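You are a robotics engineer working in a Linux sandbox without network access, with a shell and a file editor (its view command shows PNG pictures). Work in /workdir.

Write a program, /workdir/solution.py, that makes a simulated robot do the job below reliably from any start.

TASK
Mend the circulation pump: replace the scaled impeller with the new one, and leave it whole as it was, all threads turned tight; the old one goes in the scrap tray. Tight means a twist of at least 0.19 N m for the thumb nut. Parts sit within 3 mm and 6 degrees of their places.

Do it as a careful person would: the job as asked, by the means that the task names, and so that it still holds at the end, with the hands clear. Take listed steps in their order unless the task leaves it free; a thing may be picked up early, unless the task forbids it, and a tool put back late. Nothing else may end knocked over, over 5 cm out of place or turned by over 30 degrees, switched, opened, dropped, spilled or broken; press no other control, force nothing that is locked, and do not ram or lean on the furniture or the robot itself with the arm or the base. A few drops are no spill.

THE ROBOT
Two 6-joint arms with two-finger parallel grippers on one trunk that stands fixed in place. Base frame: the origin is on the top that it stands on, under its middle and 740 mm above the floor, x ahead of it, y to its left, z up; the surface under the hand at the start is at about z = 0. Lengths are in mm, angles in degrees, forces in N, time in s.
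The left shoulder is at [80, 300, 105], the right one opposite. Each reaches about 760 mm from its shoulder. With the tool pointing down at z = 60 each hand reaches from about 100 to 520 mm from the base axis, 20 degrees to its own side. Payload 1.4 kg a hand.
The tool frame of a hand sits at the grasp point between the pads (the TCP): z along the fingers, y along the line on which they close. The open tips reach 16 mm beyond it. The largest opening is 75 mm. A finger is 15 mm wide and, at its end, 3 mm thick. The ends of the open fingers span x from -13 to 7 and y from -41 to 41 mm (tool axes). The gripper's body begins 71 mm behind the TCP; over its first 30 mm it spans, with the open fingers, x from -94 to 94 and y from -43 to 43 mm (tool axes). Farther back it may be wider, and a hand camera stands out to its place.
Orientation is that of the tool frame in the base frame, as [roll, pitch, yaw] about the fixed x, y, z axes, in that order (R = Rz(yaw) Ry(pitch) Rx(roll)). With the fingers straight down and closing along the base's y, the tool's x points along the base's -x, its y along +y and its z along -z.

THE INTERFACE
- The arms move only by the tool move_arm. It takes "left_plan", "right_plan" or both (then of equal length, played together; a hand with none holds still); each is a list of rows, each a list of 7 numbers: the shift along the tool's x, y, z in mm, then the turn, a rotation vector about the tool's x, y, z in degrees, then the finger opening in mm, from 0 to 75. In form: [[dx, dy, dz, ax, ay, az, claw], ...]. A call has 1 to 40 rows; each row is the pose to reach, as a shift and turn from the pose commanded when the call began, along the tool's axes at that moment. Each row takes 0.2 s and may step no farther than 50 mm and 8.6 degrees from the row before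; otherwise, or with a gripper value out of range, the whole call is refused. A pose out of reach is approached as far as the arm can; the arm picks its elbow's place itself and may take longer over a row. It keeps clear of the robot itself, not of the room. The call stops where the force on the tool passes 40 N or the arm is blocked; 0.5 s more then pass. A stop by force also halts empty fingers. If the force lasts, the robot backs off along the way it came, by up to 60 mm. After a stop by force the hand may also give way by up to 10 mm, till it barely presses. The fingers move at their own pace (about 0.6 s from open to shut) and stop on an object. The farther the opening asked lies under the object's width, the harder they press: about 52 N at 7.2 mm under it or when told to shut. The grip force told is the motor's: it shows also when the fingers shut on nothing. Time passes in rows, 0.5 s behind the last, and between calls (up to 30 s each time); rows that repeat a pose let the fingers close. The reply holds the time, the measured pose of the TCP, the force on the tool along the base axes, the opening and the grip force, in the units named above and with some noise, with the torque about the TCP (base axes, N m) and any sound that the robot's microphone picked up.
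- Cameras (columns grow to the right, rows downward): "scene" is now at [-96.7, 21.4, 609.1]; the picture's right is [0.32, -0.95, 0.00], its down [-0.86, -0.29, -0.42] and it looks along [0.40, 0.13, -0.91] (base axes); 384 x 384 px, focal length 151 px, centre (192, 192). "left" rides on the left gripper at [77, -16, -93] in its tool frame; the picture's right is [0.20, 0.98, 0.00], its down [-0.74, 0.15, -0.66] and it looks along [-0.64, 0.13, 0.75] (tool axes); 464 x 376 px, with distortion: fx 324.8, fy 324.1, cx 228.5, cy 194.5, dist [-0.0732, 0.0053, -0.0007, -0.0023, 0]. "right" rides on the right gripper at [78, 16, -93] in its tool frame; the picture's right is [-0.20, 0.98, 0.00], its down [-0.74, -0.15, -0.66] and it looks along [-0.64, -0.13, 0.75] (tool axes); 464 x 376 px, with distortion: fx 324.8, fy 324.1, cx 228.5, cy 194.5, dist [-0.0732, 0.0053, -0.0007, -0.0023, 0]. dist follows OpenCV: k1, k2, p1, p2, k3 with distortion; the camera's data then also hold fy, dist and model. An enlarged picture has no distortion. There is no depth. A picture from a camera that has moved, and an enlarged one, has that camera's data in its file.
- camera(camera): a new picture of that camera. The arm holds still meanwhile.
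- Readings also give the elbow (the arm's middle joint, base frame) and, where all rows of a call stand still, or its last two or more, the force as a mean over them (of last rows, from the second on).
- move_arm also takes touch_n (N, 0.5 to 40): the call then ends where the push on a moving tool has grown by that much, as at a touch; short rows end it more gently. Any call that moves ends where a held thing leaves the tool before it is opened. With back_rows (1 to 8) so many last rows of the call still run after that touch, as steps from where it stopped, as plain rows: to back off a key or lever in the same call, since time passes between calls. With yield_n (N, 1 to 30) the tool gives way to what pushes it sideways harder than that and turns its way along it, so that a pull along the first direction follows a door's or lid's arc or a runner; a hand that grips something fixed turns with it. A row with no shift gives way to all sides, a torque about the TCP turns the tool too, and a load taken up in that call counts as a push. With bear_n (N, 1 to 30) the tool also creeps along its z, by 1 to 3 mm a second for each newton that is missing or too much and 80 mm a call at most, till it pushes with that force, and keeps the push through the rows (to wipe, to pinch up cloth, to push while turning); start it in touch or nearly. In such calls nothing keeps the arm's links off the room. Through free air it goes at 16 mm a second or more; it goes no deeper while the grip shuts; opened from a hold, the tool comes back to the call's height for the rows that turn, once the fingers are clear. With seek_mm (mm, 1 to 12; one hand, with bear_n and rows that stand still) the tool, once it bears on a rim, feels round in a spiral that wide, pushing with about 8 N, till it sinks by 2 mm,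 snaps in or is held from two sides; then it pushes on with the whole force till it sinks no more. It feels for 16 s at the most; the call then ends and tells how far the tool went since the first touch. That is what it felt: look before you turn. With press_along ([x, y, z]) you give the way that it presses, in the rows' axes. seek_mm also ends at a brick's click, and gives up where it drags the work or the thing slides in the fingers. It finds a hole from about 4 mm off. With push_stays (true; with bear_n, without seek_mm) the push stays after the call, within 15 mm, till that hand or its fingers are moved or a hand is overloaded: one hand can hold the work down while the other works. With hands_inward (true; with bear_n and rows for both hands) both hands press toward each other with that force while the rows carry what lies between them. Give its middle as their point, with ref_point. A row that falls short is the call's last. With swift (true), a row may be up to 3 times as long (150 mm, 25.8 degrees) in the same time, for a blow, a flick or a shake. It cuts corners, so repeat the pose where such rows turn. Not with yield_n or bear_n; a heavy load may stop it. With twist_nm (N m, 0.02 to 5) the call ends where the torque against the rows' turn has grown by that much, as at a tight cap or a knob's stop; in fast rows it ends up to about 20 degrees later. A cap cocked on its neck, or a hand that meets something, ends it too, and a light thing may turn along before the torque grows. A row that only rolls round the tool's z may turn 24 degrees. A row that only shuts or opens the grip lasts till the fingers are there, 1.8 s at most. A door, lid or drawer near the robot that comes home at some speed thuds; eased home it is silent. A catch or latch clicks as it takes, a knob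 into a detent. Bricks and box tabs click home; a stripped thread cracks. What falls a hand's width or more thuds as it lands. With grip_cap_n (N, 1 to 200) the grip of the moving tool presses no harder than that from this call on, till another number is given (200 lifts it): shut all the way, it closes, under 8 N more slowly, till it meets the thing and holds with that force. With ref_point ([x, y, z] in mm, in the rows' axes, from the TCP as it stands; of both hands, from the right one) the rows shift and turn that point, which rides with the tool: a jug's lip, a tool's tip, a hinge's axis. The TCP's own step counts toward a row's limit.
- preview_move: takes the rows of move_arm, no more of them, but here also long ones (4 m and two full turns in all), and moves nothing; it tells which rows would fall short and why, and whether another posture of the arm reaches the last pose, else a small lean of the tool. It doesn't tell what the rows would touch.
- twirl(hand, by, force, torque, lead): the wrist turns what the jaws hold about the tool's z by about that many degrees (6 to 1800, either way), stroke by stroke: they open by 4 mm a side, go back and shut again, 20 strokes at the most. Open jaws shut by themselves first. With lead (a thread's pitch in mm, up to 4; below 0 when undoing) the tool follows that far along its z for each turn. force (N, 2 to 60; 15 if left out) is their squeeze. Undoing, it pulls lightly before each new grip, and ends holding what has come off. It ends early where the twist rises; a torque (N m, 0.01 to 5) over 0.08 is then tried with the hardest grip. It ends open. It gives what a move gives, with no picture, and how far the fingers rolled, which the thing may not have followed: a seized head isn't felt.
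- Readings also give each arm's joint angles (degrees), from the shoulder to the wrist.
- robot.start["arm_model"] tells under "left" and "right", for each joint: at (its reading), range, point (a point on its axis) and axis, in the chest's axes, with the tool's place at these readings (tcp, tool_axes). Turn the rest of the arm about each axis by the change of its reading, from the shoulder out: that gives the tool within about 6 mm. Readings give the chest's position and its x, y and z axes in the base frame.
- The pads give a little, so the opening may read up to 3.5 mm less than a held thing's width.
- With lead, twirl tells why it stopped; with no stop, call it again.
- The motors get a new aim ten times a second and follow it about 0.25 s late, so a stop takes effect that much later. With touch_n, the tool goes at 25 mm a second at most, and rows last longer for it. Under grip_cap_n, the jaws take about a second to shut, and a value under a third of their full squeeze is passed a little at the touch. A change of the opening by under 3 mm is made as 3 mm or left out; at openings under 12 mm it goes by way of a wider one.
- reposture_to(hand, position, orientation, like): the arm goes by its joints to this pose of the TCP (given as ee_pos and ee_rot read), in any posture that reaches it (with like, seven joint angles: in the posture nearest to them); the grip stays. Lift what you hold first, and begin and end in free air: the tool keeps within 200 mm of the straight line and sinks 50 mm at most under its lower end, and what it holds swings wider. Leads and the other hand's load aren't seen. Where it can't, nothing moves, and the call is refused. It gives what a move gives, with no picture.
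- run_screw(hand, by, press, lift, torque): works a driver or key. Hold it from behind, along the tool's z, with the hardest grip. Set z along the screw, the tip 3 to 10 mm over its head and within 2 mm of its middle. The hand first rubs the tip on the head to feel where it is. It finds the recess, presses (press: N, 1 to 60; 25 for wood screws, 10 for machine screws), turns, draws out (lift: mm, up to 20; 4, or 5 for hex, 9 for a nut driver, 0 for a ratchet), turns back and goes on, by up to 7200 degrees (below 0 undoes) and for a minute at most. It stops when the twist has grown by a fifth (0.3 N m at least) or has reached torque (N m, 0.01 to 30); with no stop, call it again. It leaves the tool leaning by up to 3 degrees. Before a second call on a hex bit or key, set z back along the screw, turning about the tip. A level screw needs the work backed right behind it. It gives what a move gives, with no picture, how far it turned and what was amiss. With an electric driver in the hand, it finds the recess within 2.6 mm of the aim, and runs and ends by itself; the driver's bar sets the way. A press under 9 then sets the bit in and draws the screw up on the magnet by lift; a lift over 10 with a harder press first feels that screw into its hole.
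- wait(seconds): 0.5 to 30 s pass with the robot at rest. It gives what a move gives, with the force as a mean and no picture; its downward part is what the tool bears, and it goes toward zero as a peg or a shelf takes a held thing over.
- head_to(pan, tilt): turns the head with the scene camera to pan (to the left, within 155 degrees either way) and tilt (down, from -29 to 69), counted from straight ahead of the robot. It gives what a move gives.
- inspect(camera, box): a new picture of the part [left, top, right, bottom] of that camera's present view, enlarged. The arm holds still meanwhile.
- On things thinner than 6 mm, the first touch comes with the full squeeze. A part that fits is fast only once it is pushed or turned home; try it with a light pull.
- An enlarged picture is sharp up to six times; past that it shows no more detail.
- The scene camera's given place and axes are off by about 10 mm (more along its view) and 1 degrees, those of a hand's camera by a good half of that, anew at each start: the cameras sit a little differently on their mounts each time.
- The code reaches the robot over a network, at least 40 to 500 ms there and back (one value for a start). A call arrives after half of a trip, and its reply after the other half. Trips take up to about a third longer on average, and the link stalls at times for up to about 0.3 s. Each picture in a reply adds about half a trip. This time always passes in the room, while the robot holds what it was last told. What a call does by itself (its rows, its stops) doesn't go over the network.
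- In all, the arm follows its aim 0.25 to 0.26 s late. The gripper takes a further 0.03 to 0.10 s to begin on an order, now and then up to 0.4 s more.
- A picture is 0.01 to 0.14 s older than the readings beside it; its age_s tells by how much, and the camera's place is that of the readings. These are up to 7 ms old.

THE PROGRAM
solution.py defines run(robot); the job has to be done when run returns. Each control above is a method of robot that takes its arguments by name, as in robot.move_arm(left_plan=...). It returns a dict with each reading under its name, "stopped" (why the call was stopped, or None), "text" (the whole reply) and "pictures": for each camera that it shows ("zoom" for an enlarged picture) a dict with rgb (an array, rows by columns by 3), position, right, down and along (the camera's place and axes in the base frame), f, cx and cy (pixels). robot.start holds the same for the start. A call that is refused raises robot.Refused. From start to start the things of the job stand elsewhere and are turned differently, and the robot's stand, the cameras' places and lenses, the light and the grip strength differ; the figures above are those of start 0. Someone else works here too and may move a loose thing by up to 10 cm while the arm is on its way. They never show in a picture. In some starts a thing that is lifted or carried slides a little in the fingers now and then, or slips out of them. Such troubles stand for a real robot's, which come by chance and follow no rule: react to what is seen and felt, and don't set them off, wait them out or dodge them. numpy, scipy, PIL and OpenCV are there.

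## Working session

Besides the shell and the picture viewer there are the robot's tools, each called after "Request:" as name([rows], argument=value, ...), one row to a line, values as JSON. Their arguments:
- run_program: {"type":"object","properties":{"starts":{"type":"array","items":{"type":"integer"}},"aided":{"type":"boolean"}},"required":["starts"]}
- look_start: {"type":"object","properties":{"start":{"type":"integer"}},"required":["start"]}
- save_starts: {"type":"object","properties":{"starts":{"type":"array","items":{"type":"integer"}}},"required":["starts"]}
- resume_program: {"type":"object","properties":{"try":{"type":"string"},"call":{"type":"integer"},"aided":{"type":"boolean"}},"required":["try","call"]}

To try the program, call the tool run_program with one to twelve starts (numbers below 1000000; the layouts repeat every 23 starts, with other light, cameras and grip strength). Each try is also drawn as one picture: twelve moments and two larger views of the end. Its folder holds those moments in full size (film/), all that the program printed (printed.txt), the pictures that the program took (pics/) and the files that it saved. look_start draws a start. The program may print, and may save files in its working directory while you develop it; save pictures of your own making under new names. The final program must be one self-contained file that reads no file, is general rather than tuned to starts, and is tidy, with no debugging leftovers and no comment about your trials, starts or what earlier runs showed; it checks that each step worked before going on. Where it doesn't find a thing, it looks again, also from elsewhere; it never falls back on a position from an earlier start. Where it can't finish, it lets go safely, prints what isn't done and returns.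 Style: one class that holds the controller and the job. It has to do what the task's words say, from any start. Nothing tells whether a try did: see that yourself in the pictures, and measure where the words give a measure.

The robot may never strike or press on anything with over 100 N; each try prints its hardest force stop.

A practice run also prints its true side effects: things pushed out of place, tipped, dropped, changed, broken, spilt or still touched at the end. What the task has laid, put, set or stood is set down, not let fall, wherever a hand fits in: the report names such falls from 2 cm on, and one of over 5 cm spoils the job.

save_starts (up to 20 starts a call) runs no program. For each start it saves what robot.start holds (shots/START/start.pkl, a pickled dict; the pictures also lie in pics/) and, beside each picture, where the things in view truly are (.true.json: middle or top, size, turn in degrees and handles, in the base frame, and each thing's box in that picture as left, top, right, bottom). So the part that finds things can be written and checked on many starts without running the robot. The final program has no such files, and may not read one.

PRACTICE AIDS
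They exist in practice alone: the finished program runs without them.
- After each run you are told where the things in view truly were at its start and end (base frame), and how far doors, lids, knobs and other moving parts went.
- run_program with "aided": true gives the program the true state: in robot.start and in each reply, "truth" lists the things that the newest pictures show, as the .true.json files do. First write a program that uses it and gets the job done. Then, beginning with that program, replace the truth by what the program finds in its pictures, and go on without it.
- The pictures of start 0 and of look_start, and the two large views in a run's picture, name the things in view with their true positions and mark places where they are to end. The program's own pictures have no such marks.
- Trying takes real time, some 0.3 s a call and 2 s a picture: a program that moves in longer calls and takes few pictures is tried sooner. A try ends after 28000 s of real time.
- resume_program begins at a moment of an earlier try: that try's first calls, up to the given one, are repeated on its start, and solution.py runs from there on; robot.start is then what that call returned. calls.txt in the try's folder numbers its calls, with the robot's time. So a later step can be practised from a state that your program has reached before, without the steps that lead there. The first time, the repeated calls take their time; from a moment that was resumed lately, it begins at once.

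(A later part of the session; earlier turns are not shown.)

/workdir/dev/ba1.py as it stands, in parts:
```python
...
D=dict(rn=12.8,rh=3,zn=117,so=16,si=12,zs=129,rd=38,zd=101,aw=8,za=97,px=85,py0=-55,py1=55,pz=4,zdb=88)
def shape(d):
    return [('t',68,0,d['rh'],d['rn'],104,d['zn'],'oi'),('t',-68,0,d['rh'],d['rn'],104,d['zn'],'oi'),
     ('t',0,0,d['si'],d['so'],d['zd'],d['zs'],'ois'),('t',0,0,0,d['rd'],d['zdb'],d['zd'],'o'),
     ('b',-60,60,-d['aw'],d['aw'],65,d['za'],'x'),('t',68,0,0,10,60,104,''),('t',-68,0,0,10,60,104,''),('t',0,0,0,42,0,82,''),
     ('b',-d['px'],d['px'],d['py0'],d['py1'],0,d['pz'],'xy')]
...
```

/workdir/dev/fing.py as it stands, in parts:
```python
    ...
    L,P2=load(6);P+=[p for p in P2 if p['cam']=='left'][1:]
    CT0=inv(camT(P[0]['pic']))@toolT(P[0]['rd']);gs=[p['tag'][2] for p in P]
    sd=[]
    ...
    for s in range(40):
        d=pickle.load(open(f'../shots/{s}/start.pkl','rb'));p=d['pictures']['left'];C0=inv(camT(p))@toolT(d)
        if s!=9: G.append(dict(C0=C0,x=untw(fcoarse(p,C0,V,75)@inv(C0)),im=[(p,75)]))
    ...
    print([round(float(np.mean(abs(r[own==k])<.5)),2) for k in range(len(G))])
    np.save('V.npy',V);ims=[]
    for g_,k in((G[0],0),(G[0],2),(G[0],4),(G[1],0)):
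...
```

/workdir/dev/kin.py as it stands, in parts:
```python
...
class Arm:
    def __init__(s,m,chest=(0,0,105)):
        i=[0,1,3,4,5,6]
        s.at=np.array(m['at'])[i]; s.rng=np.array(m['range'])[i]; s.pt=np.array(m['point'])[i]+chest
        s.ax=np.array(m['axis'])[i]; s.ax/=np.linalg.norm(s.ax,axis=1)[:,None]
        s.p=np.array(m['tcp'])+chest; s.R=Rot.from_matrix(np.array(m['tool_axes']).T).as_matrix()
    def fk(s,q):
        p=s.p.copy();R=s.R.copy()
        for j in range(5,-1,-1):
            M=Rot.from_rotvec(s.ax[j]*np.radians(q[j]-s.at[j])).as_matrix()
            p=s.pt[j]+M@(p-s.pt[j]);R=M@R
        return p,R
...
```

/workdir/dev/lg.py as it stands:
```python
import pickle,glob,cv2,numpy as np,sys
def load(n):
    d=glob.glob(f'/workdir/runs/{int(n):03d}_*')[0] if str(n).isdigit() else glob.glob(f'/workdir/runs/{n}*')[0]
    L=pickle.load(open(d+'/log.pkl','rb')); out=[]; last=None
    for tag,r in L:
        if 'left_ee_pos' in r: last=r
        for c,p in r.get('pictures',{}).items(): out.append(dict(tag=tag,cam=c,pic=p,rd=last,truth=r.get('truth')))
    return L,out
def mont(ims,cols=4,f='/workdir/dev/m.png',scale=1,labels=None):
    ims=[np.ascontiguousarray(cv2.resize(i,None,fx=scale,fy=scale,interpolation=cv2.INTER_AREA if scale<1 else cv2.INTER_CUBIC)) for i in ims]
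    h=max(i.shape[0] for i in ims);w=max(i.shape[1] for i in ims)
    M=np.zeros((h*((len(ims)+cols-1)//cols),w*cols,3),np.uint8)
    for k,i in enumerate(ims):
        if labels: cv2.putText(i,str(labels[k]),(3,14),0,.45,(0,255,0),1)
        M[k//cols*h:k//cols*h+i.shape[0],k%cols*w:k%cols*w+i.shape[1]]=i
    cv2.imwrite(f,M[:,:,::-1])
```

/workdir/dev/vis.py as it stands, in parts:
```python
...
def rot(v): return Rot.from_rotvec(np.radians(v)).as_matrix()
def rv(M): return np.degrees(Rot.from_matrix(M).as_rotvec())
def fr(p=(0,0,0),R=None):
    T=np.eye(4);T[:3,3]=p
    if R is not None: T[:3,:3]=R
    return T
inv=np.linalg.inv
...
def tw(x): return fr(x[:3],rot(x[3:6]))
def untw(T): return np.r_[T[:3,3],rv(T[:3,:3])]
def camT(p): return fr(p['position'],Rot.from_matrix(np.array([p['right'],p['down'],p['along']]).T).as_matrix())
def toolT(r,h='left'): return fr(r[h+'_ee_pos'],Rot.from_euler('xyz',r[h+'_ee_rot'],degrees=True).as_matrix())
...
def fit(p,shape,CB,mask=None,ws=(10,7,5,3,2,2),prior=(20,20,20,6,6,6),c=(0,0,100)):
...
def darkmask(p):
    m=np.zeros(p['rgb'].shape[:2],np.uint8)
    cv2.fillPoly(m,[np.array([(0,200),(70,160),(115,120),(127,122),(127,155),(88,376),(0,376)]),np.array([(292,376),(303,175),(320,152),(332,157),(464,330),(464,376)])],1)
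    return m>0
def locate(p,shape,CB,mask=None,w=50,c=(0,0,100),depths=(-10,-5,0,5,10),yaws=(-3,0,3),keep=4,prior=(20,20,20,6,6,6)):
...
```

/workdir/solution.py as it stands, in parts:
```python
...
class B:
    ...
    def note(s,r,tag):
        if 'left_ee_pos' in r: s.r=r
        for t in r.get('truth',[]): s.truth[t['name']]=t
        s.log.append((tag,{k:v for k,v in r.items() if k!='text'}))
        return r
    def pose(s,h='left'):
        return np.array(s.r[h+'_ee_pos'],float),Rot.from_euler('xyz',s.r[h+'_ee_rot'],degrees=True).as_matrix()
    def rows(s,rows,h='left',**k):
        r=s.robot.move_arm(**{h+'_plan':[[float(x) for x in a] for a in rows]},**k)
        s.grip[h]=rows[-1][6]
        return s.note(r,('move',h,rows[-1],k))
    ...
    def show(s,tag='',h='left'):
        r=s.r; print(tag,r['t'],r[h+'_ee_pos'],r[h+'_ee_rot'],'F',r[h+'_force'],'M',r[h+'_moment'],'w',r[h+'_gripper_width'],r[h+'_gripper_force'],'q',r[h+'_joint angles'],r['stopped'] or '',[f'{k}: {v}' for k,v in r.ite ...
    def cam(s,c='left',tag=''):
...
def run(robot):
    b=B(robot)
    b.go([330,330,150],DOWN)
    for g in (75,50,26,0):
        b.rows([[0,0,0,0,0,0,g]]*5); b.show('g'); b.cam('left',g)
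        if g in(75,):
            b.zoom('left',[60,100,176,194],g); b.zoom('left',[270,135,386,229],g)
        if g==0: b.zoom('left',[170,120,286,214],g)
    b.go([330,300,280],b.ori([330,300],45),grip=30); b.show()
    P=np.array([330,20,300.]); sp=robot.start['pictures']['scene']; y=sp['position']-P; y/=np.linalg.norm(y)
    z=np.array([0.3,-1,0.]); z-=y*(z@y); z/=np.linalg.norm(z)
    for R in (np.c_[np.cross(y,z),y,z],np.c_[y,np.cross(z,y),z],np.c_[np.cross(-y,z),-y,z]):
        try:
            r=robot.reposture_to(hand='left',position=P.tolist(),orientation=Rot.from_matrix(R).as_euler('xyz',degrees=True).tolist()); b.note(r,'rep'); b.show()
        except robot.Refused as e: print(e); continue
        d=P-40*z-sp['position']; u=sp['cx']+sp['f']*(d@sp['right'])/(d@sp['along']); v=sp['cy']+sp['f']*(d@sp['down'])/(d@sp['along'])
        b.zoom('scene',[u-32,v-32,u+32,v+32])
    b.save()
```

View /workdir/dev/m.png

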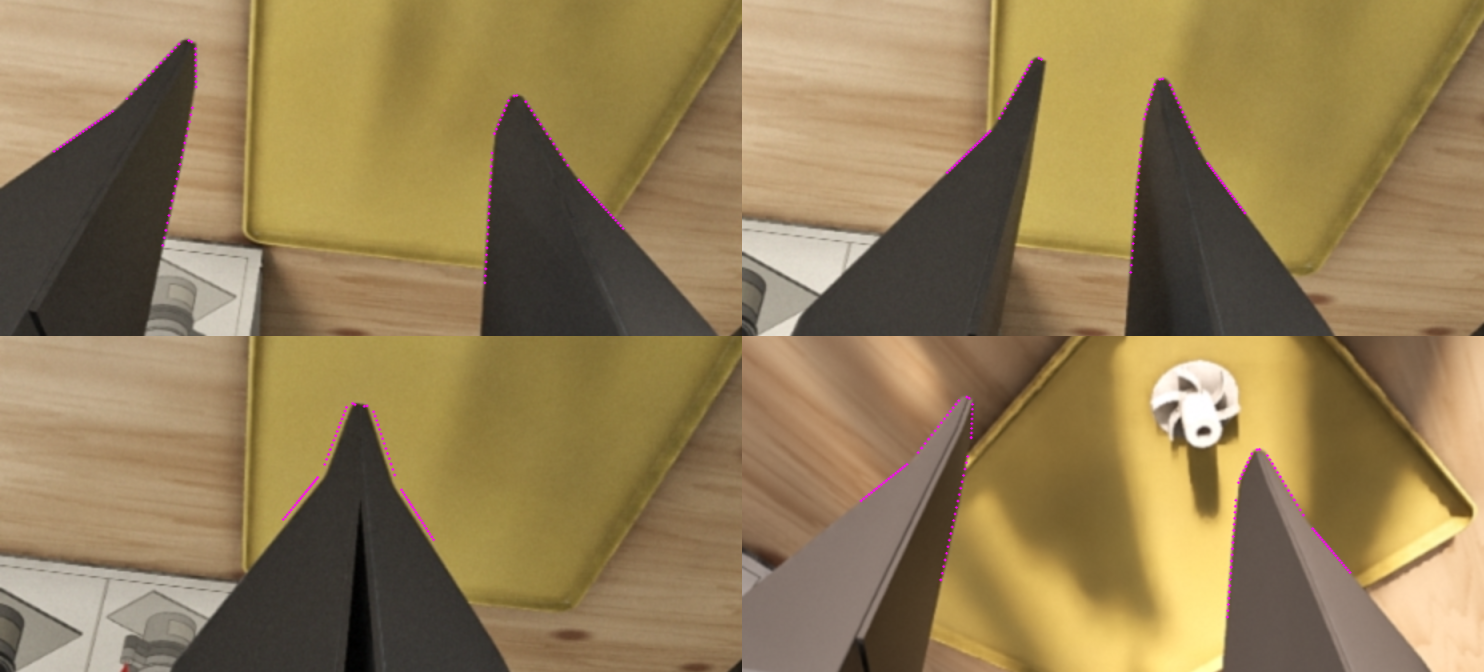

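```bash
cd /workdir/dev; sed -i "s/^    CT0=inv(camT(P\[0\]/    P=[p for p in P if p['tag'][2]>0];CT0=inv(camT(P[0]/" fing.py; sed -i "s/    np.save('V.npy',V);/    np.save('V.npy',V);np.save('CT9.npy',tw(G[0]['x'])@G[0]['C0']);/" fing.py; python3 fing.py | tail -15 | head -14
cat > err1.py <<'E'
from ba1 import *
from kin import Arm
L,P=load(5);A=Arm(L[0][1]['arm_model']['left']);P=[p for p in P if p['cam']=='left'][7:]
WB=fr([275.7,114,0],rot([0,0,-100.6]));CT=np.load('CT9.npy')
D.update(rn=12.6,za=92,aw=8.2,pz=4.5,rd=37.85,si=11.85)
M=[]
for k,p in enumerate(P):
    if k==3: continue
    pic=p['pic'];m=darkmask(pic);CB,inf=locate(pic,shape(D),inv(camT(pic))@WB,m);T=toolT(p['rd']);Tt=WB@inv(CB)@CT
    q=np.array(p['rd']['left_joint angles'])[[0,1,3,4,5,6]];M.append((q,T,Tt))
    print(q.round(),'tool',untw(inv(T)@Tt).round(2),'world',(Tt[:3,3]-T[:3,3]).round(1),rv(Tt[:3,:3]@T[:3,:3].T).round(2),'fk',untw(inv(T)@fr(*A.fk(q))).round(1))
def f(x,pr=1):
    o=[x[:6]/3*pr,x[6:9]/.4*pr,x[9:12]/.5*pr,x[12:15]/.4*pr]
    for q,T,Tt in M:
        Pd=fr(*A.fk(q+x[:6]))@inv(fr(*A.fk(q)))@T@tw(x[9:15])
        o.append(untw(inv(Pd)@WB@tw([x[6],x[7],0,0,0,x[8]])@inv(WB)@Tt)/[.4,.4,.4,.15,.15,.15])
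    return np.concatenate(o)
r=least_squares(f,np.zeros(15));print(r.x.round(2));print((r.fun[15:].reshape(-1,6)*[.4,.4,.4,.15,.15,.15]).round(2))
E
python3 err1.py
```

```text
0.06775349059852434
[[-37.06   1.39 -20.86]
 [ -7.4   -0.04  14.83]
 [  4.68   0.25  15.85]
 [  5.65   2.69  15.78]
 [  5.78   7.48 -11.83]
 [  5.91  13.21 -25.86]]
[[ -2.94  -4.63 -10.19  -0.24  -0.07  -0.47]
 [  1.34   0.96   4.6    0.48  -0.28   0.42]
 [ -1.38  -3.3   -1.27  -0.23  -0.43  -0.41]
 [  0.61   0.76  -2.41   0.51  -0.02   0.07]
 [  0.88  -1.11   1.84  -0.41   0.51  -0.25]
 [  2.14  -5.85   8.59   0.13  -0.35   0.02]]
mean [-0.16  0.16 -0.02 -0.02  0.1   0.01] sd [4.05 3.38 7.15 0.37 0.32 0.3 ]
[41. 13. 80. 86. 90. -0.] tool [1.64 6.58 0.09 0.21 1.88 1.92] world [ 3.1  6.  -0.1] [ 1.08  1.55 -1.92] fk [-0.2 -0.3 -0.1 -0.  -0.  -0. ]
[41. 20. 72. 88. 90.  0.] tool [ 1.01  6.14 -0.01  0.28  1.76  2.08] world [3.2 5.3 0. ] [ 0.94  1.52 -2.08] fk [-0.   0.1 -0.1  0.  -0.  -0.1]
[41. 23. 67. 85. 90.  0.] tool [1.99 6.75 1.11 0.1  1.95 2.2 ] world [ 3.   6.4 -1.3] [ 1.34  1.42 -2.21] fk [ 0.   0.2 -0.  -0.1 -0.  -0. ]
[41.  1. 86. 78. 90.  0.] tool [3.19 5.48 1.8  0.22 1.9  2.26] world [ 1.6  5.9 -2.6] [ 1.52  1.2  -2.24] fk [-0.4  0.   0.  -0.  -0.1 -0. ]
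[41. -2. 81. 80. 90.  0.] tool [3.63 4.96 1.59 0.1  1.92 2.33] world [ 1.1  5.6 -2.7] [ 1.79  0.99 -2.22] fk [-0.1 -0.3  0.2  0.  -0.  -0. ]
[35. 11. 84. 86. 90. 39.] tool [-1.05  5.   -0.37 -0.97  1.62  2.11] world [0.7 5.1 0.4] [ 0.84  1.69 -2.11] fk [ 0.1 -0.4  0.2 -0.   0.1 -0. ]
[32.  4. 91. 85. 90. 81.] tool [-2.07  3.42  0.83 -1.67  0.66  2.29] world [-1.3  3.8 -0.8] [ 0.58  1.7  -2.29] fk [-0.  -0.  -0.2  0.  -0.   0. ]
[41. 13. 80. 86. 90. -0.] tool [ 1.41  6.66 -0.03  0.23  1.79  1.81] world [3.3 6.  0. ] [ 1.    1.51 -1.81] fk [ 0.1  0.1 -0.1  0.   0.1 -0. ]
[ 46.  10.  84.  85.  90. -40.] tool [4.2  4.41 0.82 1.4  1.1  2.22] world [ 4.1  4.5 -0.8] [ 1.01  1.47 -2.22] fk [-0.2 -0.2 -0.2  0.   0.   0.1]
[ 50.   4.  91.  85.  90. -81.] tool [5.58 0.55 1.72 1.71 0.18 2.07] world [ 4.   3.9 -1.7] [ 1.24  1.2  -2.06] fk [ 0.  -0.1  0.3  0.1  0.   0. ]
[41. 13. 81. 86. 90.  0.] tool [1.38 5.39 0.01 0.25 1.79 2.11] world [ 2.4  5.  -0. ] [ 0.96  1.53 -2.11] fk [-0.1 -0.2  0.1 -0.  -0.  -0. ]
[-0.9   1.02 -0.71  1.41 -0.26 -2.74 -0.54 -1.01  0.21  0.76 -0.01 -0.67
 -0.04  0.12  0.07]
[[-0.29  0.74 -0.3  -0.06  0.04 -0.2 ]
 [-1.06 -0.02 -0.96  0.01 -0.08 -0.05]
 [-0.4   0.2  -0.48 -0.1   0.11  0.08]
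 [ 0.91 -0.42  0.96  0.12  0.06  0.12]
 [ 1.32 -0.94  0.45  0.06  0.08  0.17]
 [-0.07 -0.33 -0.62 -0.09 -0.03 -0.01]
 [ 0.61  0.29  0.35  0.01 -0.03  0.17]
 [-0.52  0.85 -0.41 -0.05 -0.04 -0.31]
 [-0.21  0.41  0.17  0.11 -0.15  0.1 ]
 [ 0.74 -0.35  0.72  0.01  0.09 -0.06]
 [-0.54 -0.43 -0.31 -0.03 -0.04 -0.01]]
```

```bash
cd /workdir
cat > dev/core.py <<'E'
import pickle
import cv2
import numpy as np
from scipy.spatial.transform import Rotation

inv = np.linalg.inv
norm = np.linalg.norm


def rot(v):
    """Rotation matrix of a rotation vector in degrees."""
    return cv2.Rodrigues(np.radians(np.asarray(v, float)))[0]


def frame(p=(0, 0, 0), R=None):
    T = np.eye(4)
    T[:3, 3] = p
    if R is not None:
        T[:3, :3] = R
    return T


def turn(x=0, y=0, z=0):
    return frame(R=rot([x, y, z]))


def pose_of(x):
    """Pose from a shift and a rotation vector."""
    return frame(x[:3], rot(x[3:6]))


def vec_of(T):
    """Shift and rotation vector of a pose."""
    return np.r_[T[:3, 3], np.degrees(Rotation.from_matrix(T[:3, :3]).as_rotvec())]


def apply(T, P):
    return np.asarray(P, float) @ T[:3, :3].T + T[:3, 3]


def wrap(a, period=360):
    return (a + period / 2) % period - period / 2


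def tube(x, y, r_in, r_out, z0, z1, edges=""):
    return ("tube", x, y, r_in, r_out, z0, z1, edges)


def box(x0, x1, y0, y1, z0, z1, edges=""):
    return ("box", x0, x1, y0, y1, z0, z1, edges)


def moved(shape, x, z):
    """A shape of tubes, shifted along x and z."""
    return [tube(s[1] + x, s[2], s[3], s[4], s[5] + z, s[6] + z, s[7]) for s in shape]


DOWN = frame(R=np.diag([-1.0, 1.0, -1.0]))
STUD = 68.0
FINGER = np.array([[-37.06, 1.39, -20.86], [-7.4, -0.04, 14.83], [4.68, 0.25, 15.85],
                   [5.65, 2.69, 15.78], [5.78, 7.48, -11.83], [5.91, 13.21, -25.86]])
NUT = [tube(0, 0, 3, 12.65, 1, 16, "ois")]
COVER = [tube(0, 0, 11.9, 16, 101, 129, "ois"), tube(0, 0, 0, 37.9, 82, 101, "o"),
         box(-60, 60, -8.2, 8.2, 82, 92, "x"), tube(STUD, 0, 3.5, 10, 82, 101), tube(-STUD, 0, 3.5, 10, 82, 101)]
BODY = [box(-85, 85, -55, 55, 0, 4.5, "xy"), tube(0, 0, 0, 42, 4, 81), box(-78, 78, -10, 10, 60, 81)]
RAY = np.r_[0:12:0.8, 12:40:2, 40:130:3]


class Job:
    def __init__(self, robot):
        self.robot = robot
        self.state = robot.start
        self.log = []
        self.truth = {}
        self.note(robot.start, "start")
        model = robot.start["arm_model"]["left"]
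        chest = np.array(robot.start["chest position"])
        joints = [0, 1, 3, 4, 5, 6]
        self.q_at = np.array(model["at"])[joints]
        self.limits = np.array(model["range"])[joints]
        self.points = np.array(model["point"])[joints] + chest
        axes = np.array(model["axis"])[joints]
        self.axes = axes / norm(axes, axis=1)[:, None]
        self.home = frame(model["tcp"] + chest, Rotation.from_matrix(np.array(model["tool_axes"]).T).as_matrix())
        self.base = self.points[0, :2]
        self.offsets = np.zeros(6)
        self.fix = np.eye(4)
        self.command = self.reading()
        self.opening = 75.0
        self.mount = inv(self.camera_pose(robot.start["pictures"]["left"])) @ self.reading()
        self.sightings = []

    # ---- dev
    def note(self, r, tag):
        if "truth" in r:
            k = 0
            for t in r["truth"]:
                n = t["name"]
                if n == "thumb nut":
                    n = "nut%d" % k
                    k += 1
                self.truth[n] = t
        self.log.append((tag, {k: v for k, v in r.items() if k != "text"}))

    def show(self, tag=""):
        r = self.state
        extra = [f"{k}: {v}" for k, v in r.items() if not (k.startswith(("left_", "right_", "chest", "head", "left joints", "right joints")) or k in ("t", "text", "stopped", "pictures", "truth", "arm_model"))]
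        print(tag, r["t"], self.tool()[:3, 3].round(1), "F", r["left_force"], "M", r["left_moment"], "w", r["left_gripper_width"], r["left_gripper_force"], "q", self.joints().round(), r["stopped"] or "", extra or "")

    def tr(self, *names):
        print("   truth", [(n, self.truth[n]["centre"], self.truth[n]["yaw"], self.truth[n].get("tilt")) for n in names if n in self.truth])

    def save(self):
        for _, r in self.log:
            for p in r.get("pictures", {}).values():
                for k in [k for k in p if k.startswith("_")]:
                    del p[k]
        pickle.dump(self.log, open("log.pkl", "wb"))

    # ---- kinematics
    def fk(self, q, jacobian=False):
        T = np.eye(4)
        lines = []
        for point, axis, angle in zip(self.points, self.axes, q - self.q_at):
            lines.append((apply(T, point), T[:3, :3] @ axis))
            R = rot(axis * angle)
            T = T @ frame(point - R @ point, R)
        T = T @ self.home
        if not jacobian:
            return T
        at, along = np.array(lines).transpose(1, 0, 2)
        return T, np.vstack([np.radians(np.cross(along, T[:3, 3] - at)).T, along.T])

    def ik(self, T, q):
        """Joint angles for a pose, and whether they were found."""
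        q = q.copy()
        for _ in range(40):
            F, J = self.fk(q, True)
            error = np.r_[T[:3, 3] - F[:3, 3], vec_of(frame(R=T[:3, :3] @ F[:3, :3].T))[3:]]
            if np.abs(error).max() < 0.01:
                return q, True
            step = np.linalg.solve(J.T @ J + 1e-4 * np.eye(6), J.T @ error)
            q += step * min(1, 20 / np.abs(step).max())
        return q, False

    def joints(self):
        return np.array(self.state["left_joint angles"])[[0, 1, 3, 4, 5, 6]]

    def reading(self):
        R = Rotation.from_euler("xyz", self.state["left_ee_rot"], degrees=True).as_matrix()
        return frame(self.state["left_ee_pos"], R)

    def corrected(self, q, read, offsets):
        return self.fk(q + offsets) @ inv(self.fk(q)) @ read

    def tool(self):
        """Where the tool truly is."""
        return self.fix @ self.corrected(self.joints(), self.reading(), self.offsets)

    def azimuth(self, p):
        return np.degrees(np.arctan2(p[1] - self.base[1], p[0] - self.base[0]))

    def radius(self, p):
        return norm(p[:2] - self.base)

    def hand_pose(self, p, spin=0, tilt=0, lean=0):
        """Tool over p, spun about the vertical, tilted about its closing axis, leaning outward."""
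        return frame(p) @ turn(z=self.azimuth(p)) @ turn(y=-lean) @ turn(z=spin) @ turn(y=-tilt) @ DOWN

    def posture(self, T):
        """Motor angles for a true pose, and their least distance from a limit."""
        seed = np.array([-self.azimuth(T[:3, 3]), 15, 90, 70, 90, 0.0])
        seed[5] = wrap(np.degrees(np.arctan2(-T[0, 1], T[1, 1])) + seed[0])
        q, found = self.ik(inv(self.fix) @ T, seed)
        q -= self.offsets
        margin = min((q - self.limits[:, 0]).min(), (self.limits[:, 1] - q).min())
        return q, margin if found else -99.0

    # ---- motion
    def call(self, name, **arguments):
        reply = getattr(self.robot, name)(**arguments)
        self.note(reply, (name, {k: (v[-1] if k.endswith("plan") else v) for k, v in arguments.items()}))
        if "left_ee_pos" in reply:
            self.state = reply
        return reply

    def follow(self, poses, opening=None, hold=1, **options):
        """Plays true poses as rows. Returns why the arm stopped early, if it did."""
        self.opening = self.opening if opening is None else opening
        q = self.joints() + self.offsets
        aims = []
        for T in poses:
            q = self.ik(inv(self.fix) @ T, q)[0]
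            aims.append(self.fk(q - self.offsets))
        aims += aims[-1:] * hold
        while aims:
            rows = [[*map(float, vec_of(inv(self.command) @ T)), float(self.opening)] for T in aims[:40]]
            reply = self.call("move_arm", left_plan=rows, **options)
            short = any("out of reach" in key for key in reply)
            self.command = self.reading() if reply["stopped"] or short else aims[:40][-1]
            if reply["stopped"]:
                return reply["stopped"]
            aims = aims[40:]
        return None

    def line(self, A, B, step=25.0, swing=6.0):
        x = vec_of(inv(A) @ B)
        n = int(max(1, np.ceil(norm(x[:3]) / step), np.ceil(norm(x[3:]) / swing)))
        return [A @ pose_of(x * k / n) for k in range(1, n + 1)]

    def go(self, T, step=25.0, **options):
        return self.follow(self.line(self.tool(), T, step), **options)

    def settle(self, T, within=0.6, tries=4, **options):
        """Goes to a pose in free air and works off what friction leaves over."""
        stopped = self.go(T, **options)
        for _ in range(tries):
            miss = vec_of(inv(self.tool()) @ T)
            if stopped or (norm(miss[:3]) < within and norm(miss[3:]) < 0.5):
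                break
            self.command = self.command @ pose_of(-0.6 * miss)
            stopped = self.follow([T])
        return stopped

    def grip(self, opening, rows=2, **options):
        self.opening = opening
        self.call("move_arm", left_plan=[[0, 0, 0, 0, 0, 0, float(opening)]] * rows, **options)
        return self.state["left_gripper_width"]

    # ---- vision
    @staticmethod
    def camera_pose(picture):
        axes = np.array([picture["right"], picture["down"], picture["along"]]).T
        return frame(picture["position"], Rotation.from_matrix(axes).as_matrix())

    @staticmethod
    def project(picture, X):
        z = np.maximum(X[..., 2], 1.0)
        x, y = X[..., 0] / z, X[..., 1] / z
        if "dist" in picture:
            k1, k2, p1, p2, k3 = picture["dist"]
            r2 = np.minimum(x * x + y * y, 3)
            g = 1 + r2 * (k1 + r2 * (k2 + r2 * k3))
            x, y = x * g + 2 * p1 * x * y + p2 * (r2 + 2 * x * x), y * g + p1 * (r2 + 2 * y * y) + 2 * p2 * x * y
        return np.stack([picture["f"] * x + picture["cx"] - 0.5, picture.get("fy", picture["f"]) * y + picture["cy"] - 0.5], -1)

    def snap(self, tag=""):
        picture = dict(self.call("camera", camera="left")["pictures"]["left"])
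        self.log[-1][1]["dev"] = dict(tag=tag, tool=self.tool(), mount=self.mount.copy())
        return self.prepare(picture, self.state["left_gripper_width"])

    def prepare(self, picture, width=None):
        image = cv2.GaussianBlur(np.sqrt(picture["rgb"].astype(np.float32) + 10) * 16, (0, 0), 0.7)
        soft = cv2.GaussianBlur(image, (0, 0), 1.2)
        gx, gy = cv2.Sobel(soft, -1, 1, 0) / 8, cv2.Sobel(soft, -1, 0, 1) / 8
        xx, xy, yy = (gx * gx).sum(2), (gx * gy).sum(2), (gy * gy).sum(2)
        hidden = np.zeros(image.shape[:2], np.uint8)
        if width is not None:
            far = [[5.9, 30, -66], [5.9, 0, -70], [-70, 1.4, -58]]
            outline = np.vstack([FINGER, far]) + [0, width / 2, 0]
            for side in (-1, 1):
                for part in ([0, 1, 2, 3, 4, 7, 8], [4, 5, 6, 7, 8]):
                    uv = self.project(picture, apply(self.mount, outline[part] * [1, side, 1]))
                    cv2.fillConvexPoly(hidden, cv2.convexHull(np.round(uv).astype(np.int32)), 1)
            hidden = cv2.dilate(hidden, np.ones((7, 7), np.uint8))
        slant = np.stack([xx - yy, 2 * xy]) / (xx + yy + 16) * (hidden == 0)
        return dict(picture, image=image, hidden=hidden > 0, slant=slant.astype(np.float32))

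    @staticmethod
    def outline(shape, eye, step):
        """Points and tangents of a shape's marked edges."""
        points, tangents = [], []

        def add_line(a, b, step):
            a, b = np.array(a, float), np.array(b, float)
            n = max(3, int(norm(b - a) / step))
            points.append(a + (np.arange(n)[:, None] + 0.5) / n * (b - a))
            tangents.append(np.tile((b - a) / norm(b - a), (n, 1)))

        for kind, a, b, c, d, z0, z1, edges in shape:
            if kind == "box":
                if "x" in edges:
                    for y in (c, d):
                        add_line((a, y, z1), (b, y, z1), step * (2 if z1 < 10 else 1))
                if "y" in edges:
                    for x in (a, b):
                        add_line((x, c, z1), (x, d, z1), step * (2 if z1 < 10 else 1))
                continue
            for mark, r, z in (("o", d, z1), ("i", c, z1), ("b", d, z0), ("j", c, z0)):
                if mark in edges:
                    t = np.linspace(0, 2 * np.pi, max(20, int(2 * np.pi * r / step)), endpoint=False)
                    points.append(np.c_[a + r * np.cos(t), b + r * np.sin(t), 0 * t + z])
                    tangents.append(np.c_[-np.sin(t), np.cos(t), 0 * t])
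            if "s" in edges:
                toward = np.arctan2(eye[1] - b, eye[0] - a)
                spread = np.arccos(min(1, d / max(1e-6, np.hypot(eye[0] - a, eye[1] - b))))
                for t in (toward - spread, toward + spread):
                    x, y = a + d * np.cos(t), b + d * np.sin(t)
                    add_line((x, y, z0), (x, y, z1), step)
        return np.vstack(points), np.vstack(tangents)

    @staticmethod
    def inside(shape, P, margin):
        x, y, z = P[..., 0], P[..., 1], P[..., 2]
        hit = np.zeros(x.shape, bool)
        for kind, a, b, c, d, z0, z1, _ in shape:
            level = (z > z0 + min(margin, 0)) & (z < z1 - margin)
            if kind == "box":
                hit |= level & (x > a + margin) & (x < b - margin) & (y > c + margin) & (y < d - margin)
            else:
                r2 = (x - a) ** 2 + (y - b) ** 2
                hit |= level & (r2 < (d - margin) ** 2) & (r2 >= (max(0, c + margin) ** 2 if c else 0))
        return hit

    def on_picture(self, picture, pose, P, tangents):
        """Pixels and edge normals of model points, and which of them are in view."""
        X = apply(pose, P)
        uv = self.project(picture, X)
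        t = self.project(picture, apply(pose, P + 0.2 * tangents)) - uv
        t /= norm(t, axis=1)[:, None] + 1e-9
        h, w = picture["hidden"].shape
        seen = (uv > 3).all(1) & (uv < [w - 4, h - 4]).all(1) & (X[:, 2] > 20) & (norm(X[:, :2], axis=1) < 1.6 * X[:, 2])
        seen[seen] = ~picture["hidden"][uv[seen, 1].astype(int), uv[seen, 0].astype(int)]
        return uv, np.c_[t[:, 1], -t[:, 0]], seen

    def visible(self, picture, shape, pose, others=(), step=2.0):
        """Edge points of a shape that the camera sees, with their pixels and normals."""
        eye = inv(pose)[:3, 3]
        P, tangents = self.outline(shape, eye, step)
        uv, normals, seen = self.on_picture(picture, pose, P, tangents)
        rays = eye - P[seen]
        rays = P[seen][:, None] + (rays / norm(rays, axis=1)[:, None])[:, None] * RAY[:, None]
        covered = self.inside(shape, rays, 0.3).any(1)
        for other, its_pose in others:
            covered |= self.inside(other, apply(inv(its_pose) @ pose, rays[:, 3:]), -0.7).any(1)
        seen[seen] = ~covered
        return P[seen], uv[seen], normals[seen]

    @staticmethod
    def edge_search(picture, uv, normals, reach):
        """Nearest clear edge along each normal: its pixel and its weight."""
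        s = np.arange(-reach - 1, reach + 1.01, 0.5)
        along = np.c_[-normals[:, 1], normals[:, 0]]
        profile = 0
        for k in (-1.3, 0, 1.3):
            q = (uv[:, None] + normals[:, None] * s[:, None] + k * along[:, None]).astype(np.float32)
            profile = profile + cv2.remap(picture["image"], q[..., 0], q[..., 1], cv2.INTER_LINEAR, borderMode=cv2.BORDER_REPLICATE) / 3
        g = norm(profile[:, 4:] - profile[:, :-4], axis=2) / 2
        s = s[3:-3]
        before, here, after = g[:, :-2], g[:, 1:-1], g[:, 2:]
        merit = np.where((here >= before) & (here > after), np.sqrt(np.minimum(here, 25)) * np.exp(-(s / reach) ** 2), 0)
        at = np.arange(len(uv)), merit.argmax(1)
        shift = s[at[1]] + 0.25 * (before[at] - after[at]) / np.minimum(before[at] - 2 * here[at] + after[at], -1e-6)
        weight = np.clip((here[at] - 1.5) / 6, 0, 1) * (merit[at] > 0)
        return uv + normals * np.clip(shift, -reach, reach)[:, None], weight

    @staticmethod
    def slide(picture, uv, normals, reach):
        """How well the edges agree with the picture, for every shift within reach."""
        slant = np.pad(picture["slant"], ((0, 0), (reach, reach), (reach, reach)))
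        size = 2 * reach + 1
        score = np.zeros((size, size), np.float32)
        for (u, v), (nx, ny) in zip(np.round(uv).astype(int), normals.astype(np.float32)):
            score += slant[0, v:v + size, u:u + size] * (nx * nx - ny * ny) + slant[1, v:v + size, u:u + size] * (2 * nx * ny)
        return score / max(1, len(uv))

    def refine(self, picture, sample, prior, spread, start=None, reaches=(6, 4, 3, 2, 2)):
        """Fits a pose to the edges. sample(pose) gives points, pixels and normals.

        prior is the expected pose and spread its uncertainty along and about its own axes.
        Returns the pose, the share of points that lie on an edge, and the pose's uncertainty.
        """
        x = np.zeros(6) if start is None else vec_of(inv(prior) @ start)
        stiffness = np.asarray(spread, float) ** -2
        for reach in reaches:
            P, uv, normals = sample(prior @ pose_of(x))
            if len(P) < 12:
                return prior, 0.0, np.asarray(spread, float)
            found, weight = self.edge_search(picture, uv, normals, reach)

            def misses(x):
                return ((self.project(picture, apply(prior @ pose_of(x), P)) - found) * normals).sum(1)

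            for _ in range(3):
                r = misses(x)
                J = np.stack([(misses(x + 1e-3 * e) - r) / 1e-3 for e in np.eye(6)], 1)
                w = weight / (1 + (4 * r / reach) ** 2) ** 1.5 / 0.6 ** 2
                H = J.T @ (J * w[:, None]) + np.diag(stiffness)
                x = x - np.linalg.solve(H, J.T @ (w * r) + x * stiffness)
        share = np.mean((np.abs(misses(x)) < 0.8) & (weight > 0.15))
        return prior @ pose_of(x), share, np.sqrt(np.diag(inv(H)))

    def locate(self, picture, shape, pose, centre, spread, others=(), reach=0, depths=(0,), yaws=(0,), keep=3):
        """Pose of a shape in the camera's frame, searched for around the expected one."""
        centre = frame(centre)

        def sample(T, step=2.0):
            P, uv, normals = self.visible(picture, shape, T @ inv(centre), others, step)
            return P - centre[:3, 3], uv, normals

        prior = pose @ centre
        starts = []
        for depth in depths if reach else ():
            for yaw in yaws:
                T = frame(prior[:3, 3] / norm(prior[:3, 3]) * depth) @ prior @ turn(z=yaw)
                P, uv, normals = sample(T, 3.0)
                if len(P) >= 12:
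                    score = self.slide(picture, uv, normals, reach)
                    v, u = np.unravel_index(score.argmax(), score.shape)
                    starts.append((score.max(), frame(np.array([u - reach, v - reach, 0]) * T[2, 3] / picture["f"]) @ T))
        starts = [T for _, T in sorted(starts, key=lambda s: -s[0])[:keep]] or [prior]
        T, share, doubt = max((self.refine(picture, sample, prior, spread, T) for T in starts), key=lambda fit: fit[1])
        return T @ inv(centre), share, doubt

    def finger_edges(self, width):
        points, tangents = [], []
        for side in (-1, 1):
            for k, count in enumerate((20, 8, 2, 14, 20)):
                if k < 2 and side < 0 and width < 45:
                    continue
                edge = FINGER[k + 1] - FINGER[k]
                u = np.linspace(0.1, 0.9, count) if count > 2 else np.array([0.35, 0.6])
                points.append((FINGER[k] + u[:, None] * edge + [0, width / 2, 0]) * [1, side, 1])
                tangents.append(np.tile(edge / norm(edge) * [1, side, 1], (count, 1)))
        return np.vstack(points), np.vstack(tangents)

    def fit_mount(self, picture, width):
        """The tool's pose in the camera's frame, from the outline of the empty fingers."""
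        picture = self.prepare(picture)
        P, tangents = self.finger_edges(width)

        def sample(T):
            uv, normals, seen = self.on_picture(picture, T, P, tangents)
            return P[seen], uv[seen], normals[seen]

        told = inv(self.camera_pose(self.robot.start["pictures"]["left"])) @ frame(
            self.robot.start["left_ee_pos"], Rotation.from_euler("xyz", self.robot.start["left_ee_rot"], degrees=True).as_matrix())
        starts = []
        for depth in range(-20, 21, 4):
            T = frame([0, 0, depth]) @ told
            score = self.slide(picture, *sample(T)[1:], 40)
            v, u = np.unravel_index(score.argmax(), score.shape)
            starts.append((score.max(), frame(np.array([u - 40, v - 40, 0]) * T[2, 3] / picture["f"]) @ T))
        starts.sort(key=lambda s: -s[0])
        return max((self.refine(picture, sample, told, [12, 12, 12, 0.6, 0.6, 0.6], T) for _, T in starts[:3]), key=lambda fit: fit[1])

    def learn(self, seen):
        """Takes a sighting of the true tool pose: refits the joint offsets and keeps the rest as a fix."""
        self.sightings.append((self.joints(), self.reading(), inv(self.pump) @ seen))
        recent = self.sightings[:4] + self.sightings[4:][-10:]
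        x = np.r_[self.offsets, 0, 0, 0]

        def misses(x):
            pump = self.pump @ pose_of([x[6], x[7], 0, 0, 0, x[8]])
            out = [x[:6] / [1.0, 1.0, 1.5, 2.5, 2.5, 2.5], x[6:] / 30]
            for q, read, relative in recent:
                out.append(vec_of(inv(self.corrected(q, read, x[:6])) @ pump @ relative) / [0.8, 0.8, 0.8, 0.25, 0.25, 0.25])
            return np.concatenate(out)

        for _ in range(2):
            r = misses(x)
            J = np.stack([(misses(x + 1e-2 * e) - r) / 1e-2 for e in np.eye(9)], 1)
            x = x - np.linalg.lstsq(J, r, rcond=None)[0]
        self.offsets = x[:6]
        self.pump = self.pump @ pose_of([x[6], x[7], 0, 0, 0, x[8]])
        q, read, relative = self.sightings[-1]
        self.fix = self.pump @ relative @ inv(self.corrected(q, read, self.offsets))
E
cat > dev/e3.py <<'E'

class X(Job):
    def see(self,shape,wide=False,tag='',others=()):
        pic=self.snap(tag); pose=self.mount@inv(self.tool())@self.pump
        k=dict(reach=50,depths=(-10,-5,0,5,10),yaws=(-3,0,3),keep=4) if wide else dict(reach=10,depths=(-2,0,2),keep=2)
        T,share,doubt=self.locate(pic,shape,pose,(0,0,100),[15,15,15,4,4,4] if wide else [3,3,3,.7,.7,.7],others,**k)
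        print('see',tag,vec_of(inv(pose@frame((0,0,100)))@T@frame((0,0,100))).round(2),round(share,2),doubt.round(2))
        if share>.5: self.learn(self.pump@inv(T)@self.mount)
        return pic
    def begin(self):
        p=self.tool()[:3,3]
        self.go(self.hand_pose([p[0],p[1],140])); self.go(self.hand_pose([p[0],p[1],185],0,12))
        T,share,d=self.fit_mount(self.snap('mount'),75); print('mount',vec_of(T@inv(self.mount)).round(2),share,d.round(2)); self.mount=T
        self.call('camera',camera='scene')
        t=self.truth['pump cover']; self.pump=frame([*t['centre'][:2],0])@turn(z=t['yaw'])
        self.whole=COVER+BODY+moved(NUT,STUD,101)+moved(NUT,-STUD,101)
        c=self.pump[:3,3]
        for spin in (0,50,-50):
            self.go(self.hand_pose([c[0],c[1],168],spin,0,3)); self.see(self.whole,spin==0,'first')
        print('offsets',self.offsets.round(2),vec_of(self.pump).round(1))
def run(robot):
    j=X(robot)
    try:
        j.begin()
        n=apply(j.pump,[-STUD,0,0])
        j.go(j.hand_pose([n[0],n[1],165],0),opening=44); j.see(j.whole,tag='over')
        n=apply(j.pump,[-STUD,0,0])
        j.settle(j.hand_pose([n[0],n[1],138],0)); j.see(j.whole,tag='over2')
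        n=apply(j.pump,[-STUD,0,0]); print(n)
        j.settle(j.hand_pose([n[0],n[1],120],0),step=8); j.see(j.whole,tag='at'); j.show()
        j.grip(0,3,grip_cap_n=15); j.show('grip'); j.see(j.whole,tag='gripped'); j.tr('nut0','nut1')
        for k in range(4):
            r=j.call('twirl',hand='left',by=-360,force=20,lead=-1.0); j.show('twirl'); j.snap('tw'); j.tr('nut0','nut1')
        print(r['text'])
    finally: j.save()
E
cat dev/core.py dev/e3.py > solution.py
```

```text
(no output)
```

Request:
run_program(starts=[9], aided=true)

```text
start 9: the program ran to its end; ended at 319 s after 31 calls; force stops 0; side effects: none; picture: runs/007_start9/film.png
truly, at the start (base frame, mm): pump motor middle [280.0, 113.0, 57.0], turned -101.0 degrees; new impeller middle [280.0, 316.0, 18.0], turned -91.0 degrees; pump cover middle [276.0, 114.0, 105.0], turned -101.0 degrees; thumb nut middle [288.0, 181.0, 109.0], turned -101.0 degrees; thumb nut middle [263.0, 47.0, 109.0], turned -101.0 degrees; scrap top [399.0, -205.0, 4.0], turned -95.0 degrees; parts tray middle [371.0, 374.0, 6.0], turned -91.0 degrees; scrap tray middle [399.0, -205.0, 13.0], turned -95.0 degrees; leaflet middle [635.0, 50.0, 133.0], turned -90.0 degrees
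truly, at the end (base frame, mm): pump motor middle [281.0, 113.0, 57.0], turned -101.0 degrees; new impeller middle [280.0, 316.0, 18.0], turned -91.0 degrees; guide ring middle [276.0, 114.0, 88.0], turned -101.0 degrees; pump cover middle [276.0, 114.0, 105.0], turned -101.0 degrees; thumb nut middle [289.0, 181.0, 110.0], turned -128.0 degrees; thumb nut middle [263.0, 47.0, 109.0], turned -101.0 degrees; scaled impeller middle [276.0, 114.0, 82.0], turned -101.0 degrees; scrap top [399.0, -205.0, 4.0], turned -95.0 degrees; scrap tray middle [399.0, -205.0, 13.0], turned -95.0 degrees; parts tray middle [371.0, 374.0, 6.0], turned -91.0 degrees; leaflet middle [635.0, 50.0, 133.0], turned -90.0 degrees
.02  0.31] 0.82 [0.05 0.06 0.1  0.09 0.04 0.06]
see over2 [ 0.24 -0.29  0.16 -0.06  0.05 -0.17] 0.78 [0.05 0.08 0.1  0.14 0.05 0.07]
[279.27473195 182.29899361   0.        ]
see at [-0.3  -0.38  0.33 -0.47  0.03 -0.19] 0.74 [0.05 0.11 0.1  0.21 0.05 0.07]
 30.3 [280.6 181.8 119.9] F [-0.5, -0.2, -0.2] M [0.01, -0.04, 0.0] w 44.0 0.0 q [ 28.   5. 100.  73.  90.   3.]  
grip 33.6 [280.3 181.3 119.8] F [-1.1, 0.5, 0.1] M [-0.06, 0.01, 0.05] w 24.8 9.6 q [ 28.   5. 100.  73.  90.   3.]  
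see gripped [ 0.81 -0.01 -0.14  0.25  0.01 -0.02] 0.76 [0.05 0.09 0.1  0.11 0.05 0.07]
   truth [('nut0', [288.0, 181.0, 109.0], -101.0, 0), ('nut1', [263.0, 47.0, 109.0], -101.0, 0)]
twirl 95.6 [279.8 184.6 121.3] F [0.4, -0.4, 0.8] M [0.01, 0.02, 0.0] w 74.9 0.0 q [ 18.  -6. 110.  73.  90.  93.]  ['fingers rolled: -117.0', 'strokes: 4']
   truth [('nut0', [288.0, 181.0, 109.0], 14.0, 0), ('nut1', [263.0, 47.0, 109.0], -101.0, 0)]
twirl 164.1 [279.3 182.6 120.8] F [-0.5, 0.2, -1.1] M [0.02, 0.03, 0.05] w 74.8 0.1 q [ 19.  -5. 110.  74.  92.  93.]  ['fingers rolled: -180.0', 'strokes: 3']
   truth [('nut0', [288.0, 181.0, 110.0], -170.0, 0), ('nut1', [263.0, 47.0, 109.0], -101.0, 0)]
twirl 241.2 [279.8 184.8 114.7] F [-0.6, -1.1, -0.2] M [-0.04, 0.01, 0.0] w 74.6 0.0 q [ 19.  -9. 114.  73.  91. 118.]  ['fingers rolled: -45.0', 'strokes: 3']
   truth [('nut0', [288.0, 181.0, 110.0], -127.0, 0), ('nut1', [263.0, 47.0, 109.0], -101.0, 0)]
twirl 318.0 [279.3 187.  102.7] F [1.4, 0.3, 0.5] M [-0.02, -0.03, -0.03] w 74.6 0.1 q [ 19.  -9. 118.  70.  91. 118.]  ['fingers rolled: -3.0', 'strokes: 3']
   truth [('nut0', [289.0, 181.0, 110.0], -128.0, 0), ('nut1', [263.0, 47.0, 109.0], -101.0, 0)]
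t: 318.0
left_ee_pos: [290.9, 184.4, 105.2]
left_ee_rot: [-178.0, 0.3, -81.2]
left_force: [1.4, 0.3, 0.5]
left_mean force: [1.16, -0.25, 0.53]
left_moment: [-0.02, -0.03, -0.03]
left_gripper_width: 74.6
left_gripper_force: 0.1
left_joint angles: [18.7, -9.3, 0.0, 117.6, 70.2, 91.2, 117.5]
left_elbow: [38.1, 307.1, 365.9]
right_ee_pos: [396.5, -297.0, 121.7]
right_ee_rot: [179.8, -1.6, -180.0]
right_force: [-0.6, 0.0, -0.3]
right_mean force: [0.07, -0.06, 0.1]
right_moment: [0.02, -0.03, -0.01]
right_gripper_width: 75.0
right_gripper_force: 0.1
right_joint angles: [0.3, 26.0, 0.0, 73.6, 82.0, 89.8, 0.4]
right_elbow: [195.9, -299.0, 342.1]
chest position: [0.0, 0.2, 105.1]
chest axes: [[1.0, 0.0, 0.0], [0.0, 1.0, 0.0], [0.0, 0.0, 1.0]]
head pan, tilt: [11.7, 60.1]
fingers rolled: -3.0
strokes: 3
```

```bash
cd /workdir/runs/007*; head -30 printed.txt | cut -c1-420
```

```text
mount [ -2.81  -4.51 -10.31  -0.15  -0.13  -0.5 ] 0.96875 [0.07 0.1  0.13 0.15 0.15 0.2 ]
see first [ 7.47  0.51  0.65  1.66 -0.79  2.2 ] 0.8 [0.03 0.05 0.08 0.08 0.05 0.05]
see first [-0.99  2.34  0.06  0.13  0.03  0.49] 0.9 [0.03 0.04 0.08 0.05 0.05 0.04]
see first [ 1.03 -1.53  0.33  0.09 -0.1  -0.24] 0.83 [0.08 0.04 0.13 0.04 0.09 0.06]
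offsets [-0.   -0.49  0.98  1.48 -0.31 -2.34] [ 266.2  115.5    0.    -0.    -0.  -100.9]
see over [-0.51  0.83 -1.07 -0.08  0.02  0.31] 0.82 [0.05 0.06 0.1  0.09 0.04 0.06]
see over2 [ 0.24 -0.29  0.16 -0.06  0.05 -0.17] 0.78 [0.05 0.08 0.1  0.14 0.05 0.07]
[279.27473195 182.29899361   0.        ]
see at [-0.3  -0.38  0.33 -0.47  0.03 -0.19] 0.74 [0.05 0.11 0.1  0.21 0.05 0.07]
 30.3 [280.6 181.8 119.9] F [-0.5, -0.2, -0.2] M [0.01, -0.04, 0.0] w 44.0 0.0 q [ 28.   5. 100.  73.  90.   3.]  
grip 33.6 [280.3 181.3 119.8] F [-1.1, 0.5, 0.1] M [-0.06, 0.01, 0.05] w 24.8 9.6 q [ 28.   5. 100.  73.  90.   3.]  
see gripped [ 0.81 -0.01 -0.14  0.25  0.01 -0.02] 0.76 [0.05 0.09 0.1  0.11 0.05 0.07]
   truth [('nut0', [288.0, 181.0, 109.0], -101.0, 0), ('nut1', [263.0, 47.0, 109.0], -101.0, 0)]
twirl 95.6 [279.8 184.6 121.3] F [0.4, -0.4, 0.8] M [0.01, 0.02, 0.0] w 74.9 0.0 q [ 18.  -6. 110.  73.  90.  93.]  ['fingers rolled: -117.0', 'strokes: 4']
   truth [('nut0', [288.0, 181.0, 109.0], 14.0, 0), ('nut1', [263.0, 47.0, 109.0], -101.0, 0)]
twirl 164.1 [279.3 182.6 120.8] F [-0.5, 0.2, -1.1] M [0.02, 0.03, 0.05] w 74.8 0.1 q [ 19.  -5. 110.  74.  92.  93.]  ['fingers rolled: -180.0', 'strokes: 3']
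   truth [('nut0', [288.0, 181.0, 110.0], -170.0, 0), ('nut1', [263.0, 47.0, 109.0], -101.0, 0)]
twirl 241.2 [279.8 184.8 114.7] F [-0.6, -1.1, -0.2] M [-0.04, 0.01, 0.0] w 74.6 0.0 q [ 19.  -9. 114.  73.  91. 118.]  ['fingers rolled: -45.0', 'strokes: 3']
   truth [('nut0', [288.0, 181.0, 110.0], -127.0, 0), ('nut1', [263.0, 47.0, 109.0], -101.0, 0)]
twirl 318.0 [279.3 187.  102.7] F [1.4, 0.3, 0.5] M [-0.02, -0.03, -0.03] w 74.6 0.1 q [ 19.  -9. 118.  70.  91. 118.]  ['fingers rolled: -3.0', 'strokes: 3']
   truth [('nut0', [289.0, 181.0, 110.0], -128.0, 0), ('nut1', [263.0, 47.0, 109.0], -101.0, 0)]
t: 318.0
left_ee_pos: [290.9, 184.4, 105.2]
left_ee_rot: [-178.0, 0.3, -81.2]
left_force: [1.4, 0.3, 0.5]
left_mean force: [1.16, -0.25, 0.53]
left_moment: [-0.02, -0.03, -0.03]
left_gripper_width: 74.6
left_gripper_force: 0.1
left_joint angles: [18.7, -9.3, 0.0, 117.6, 70.2, 91.2, 117.5]
```

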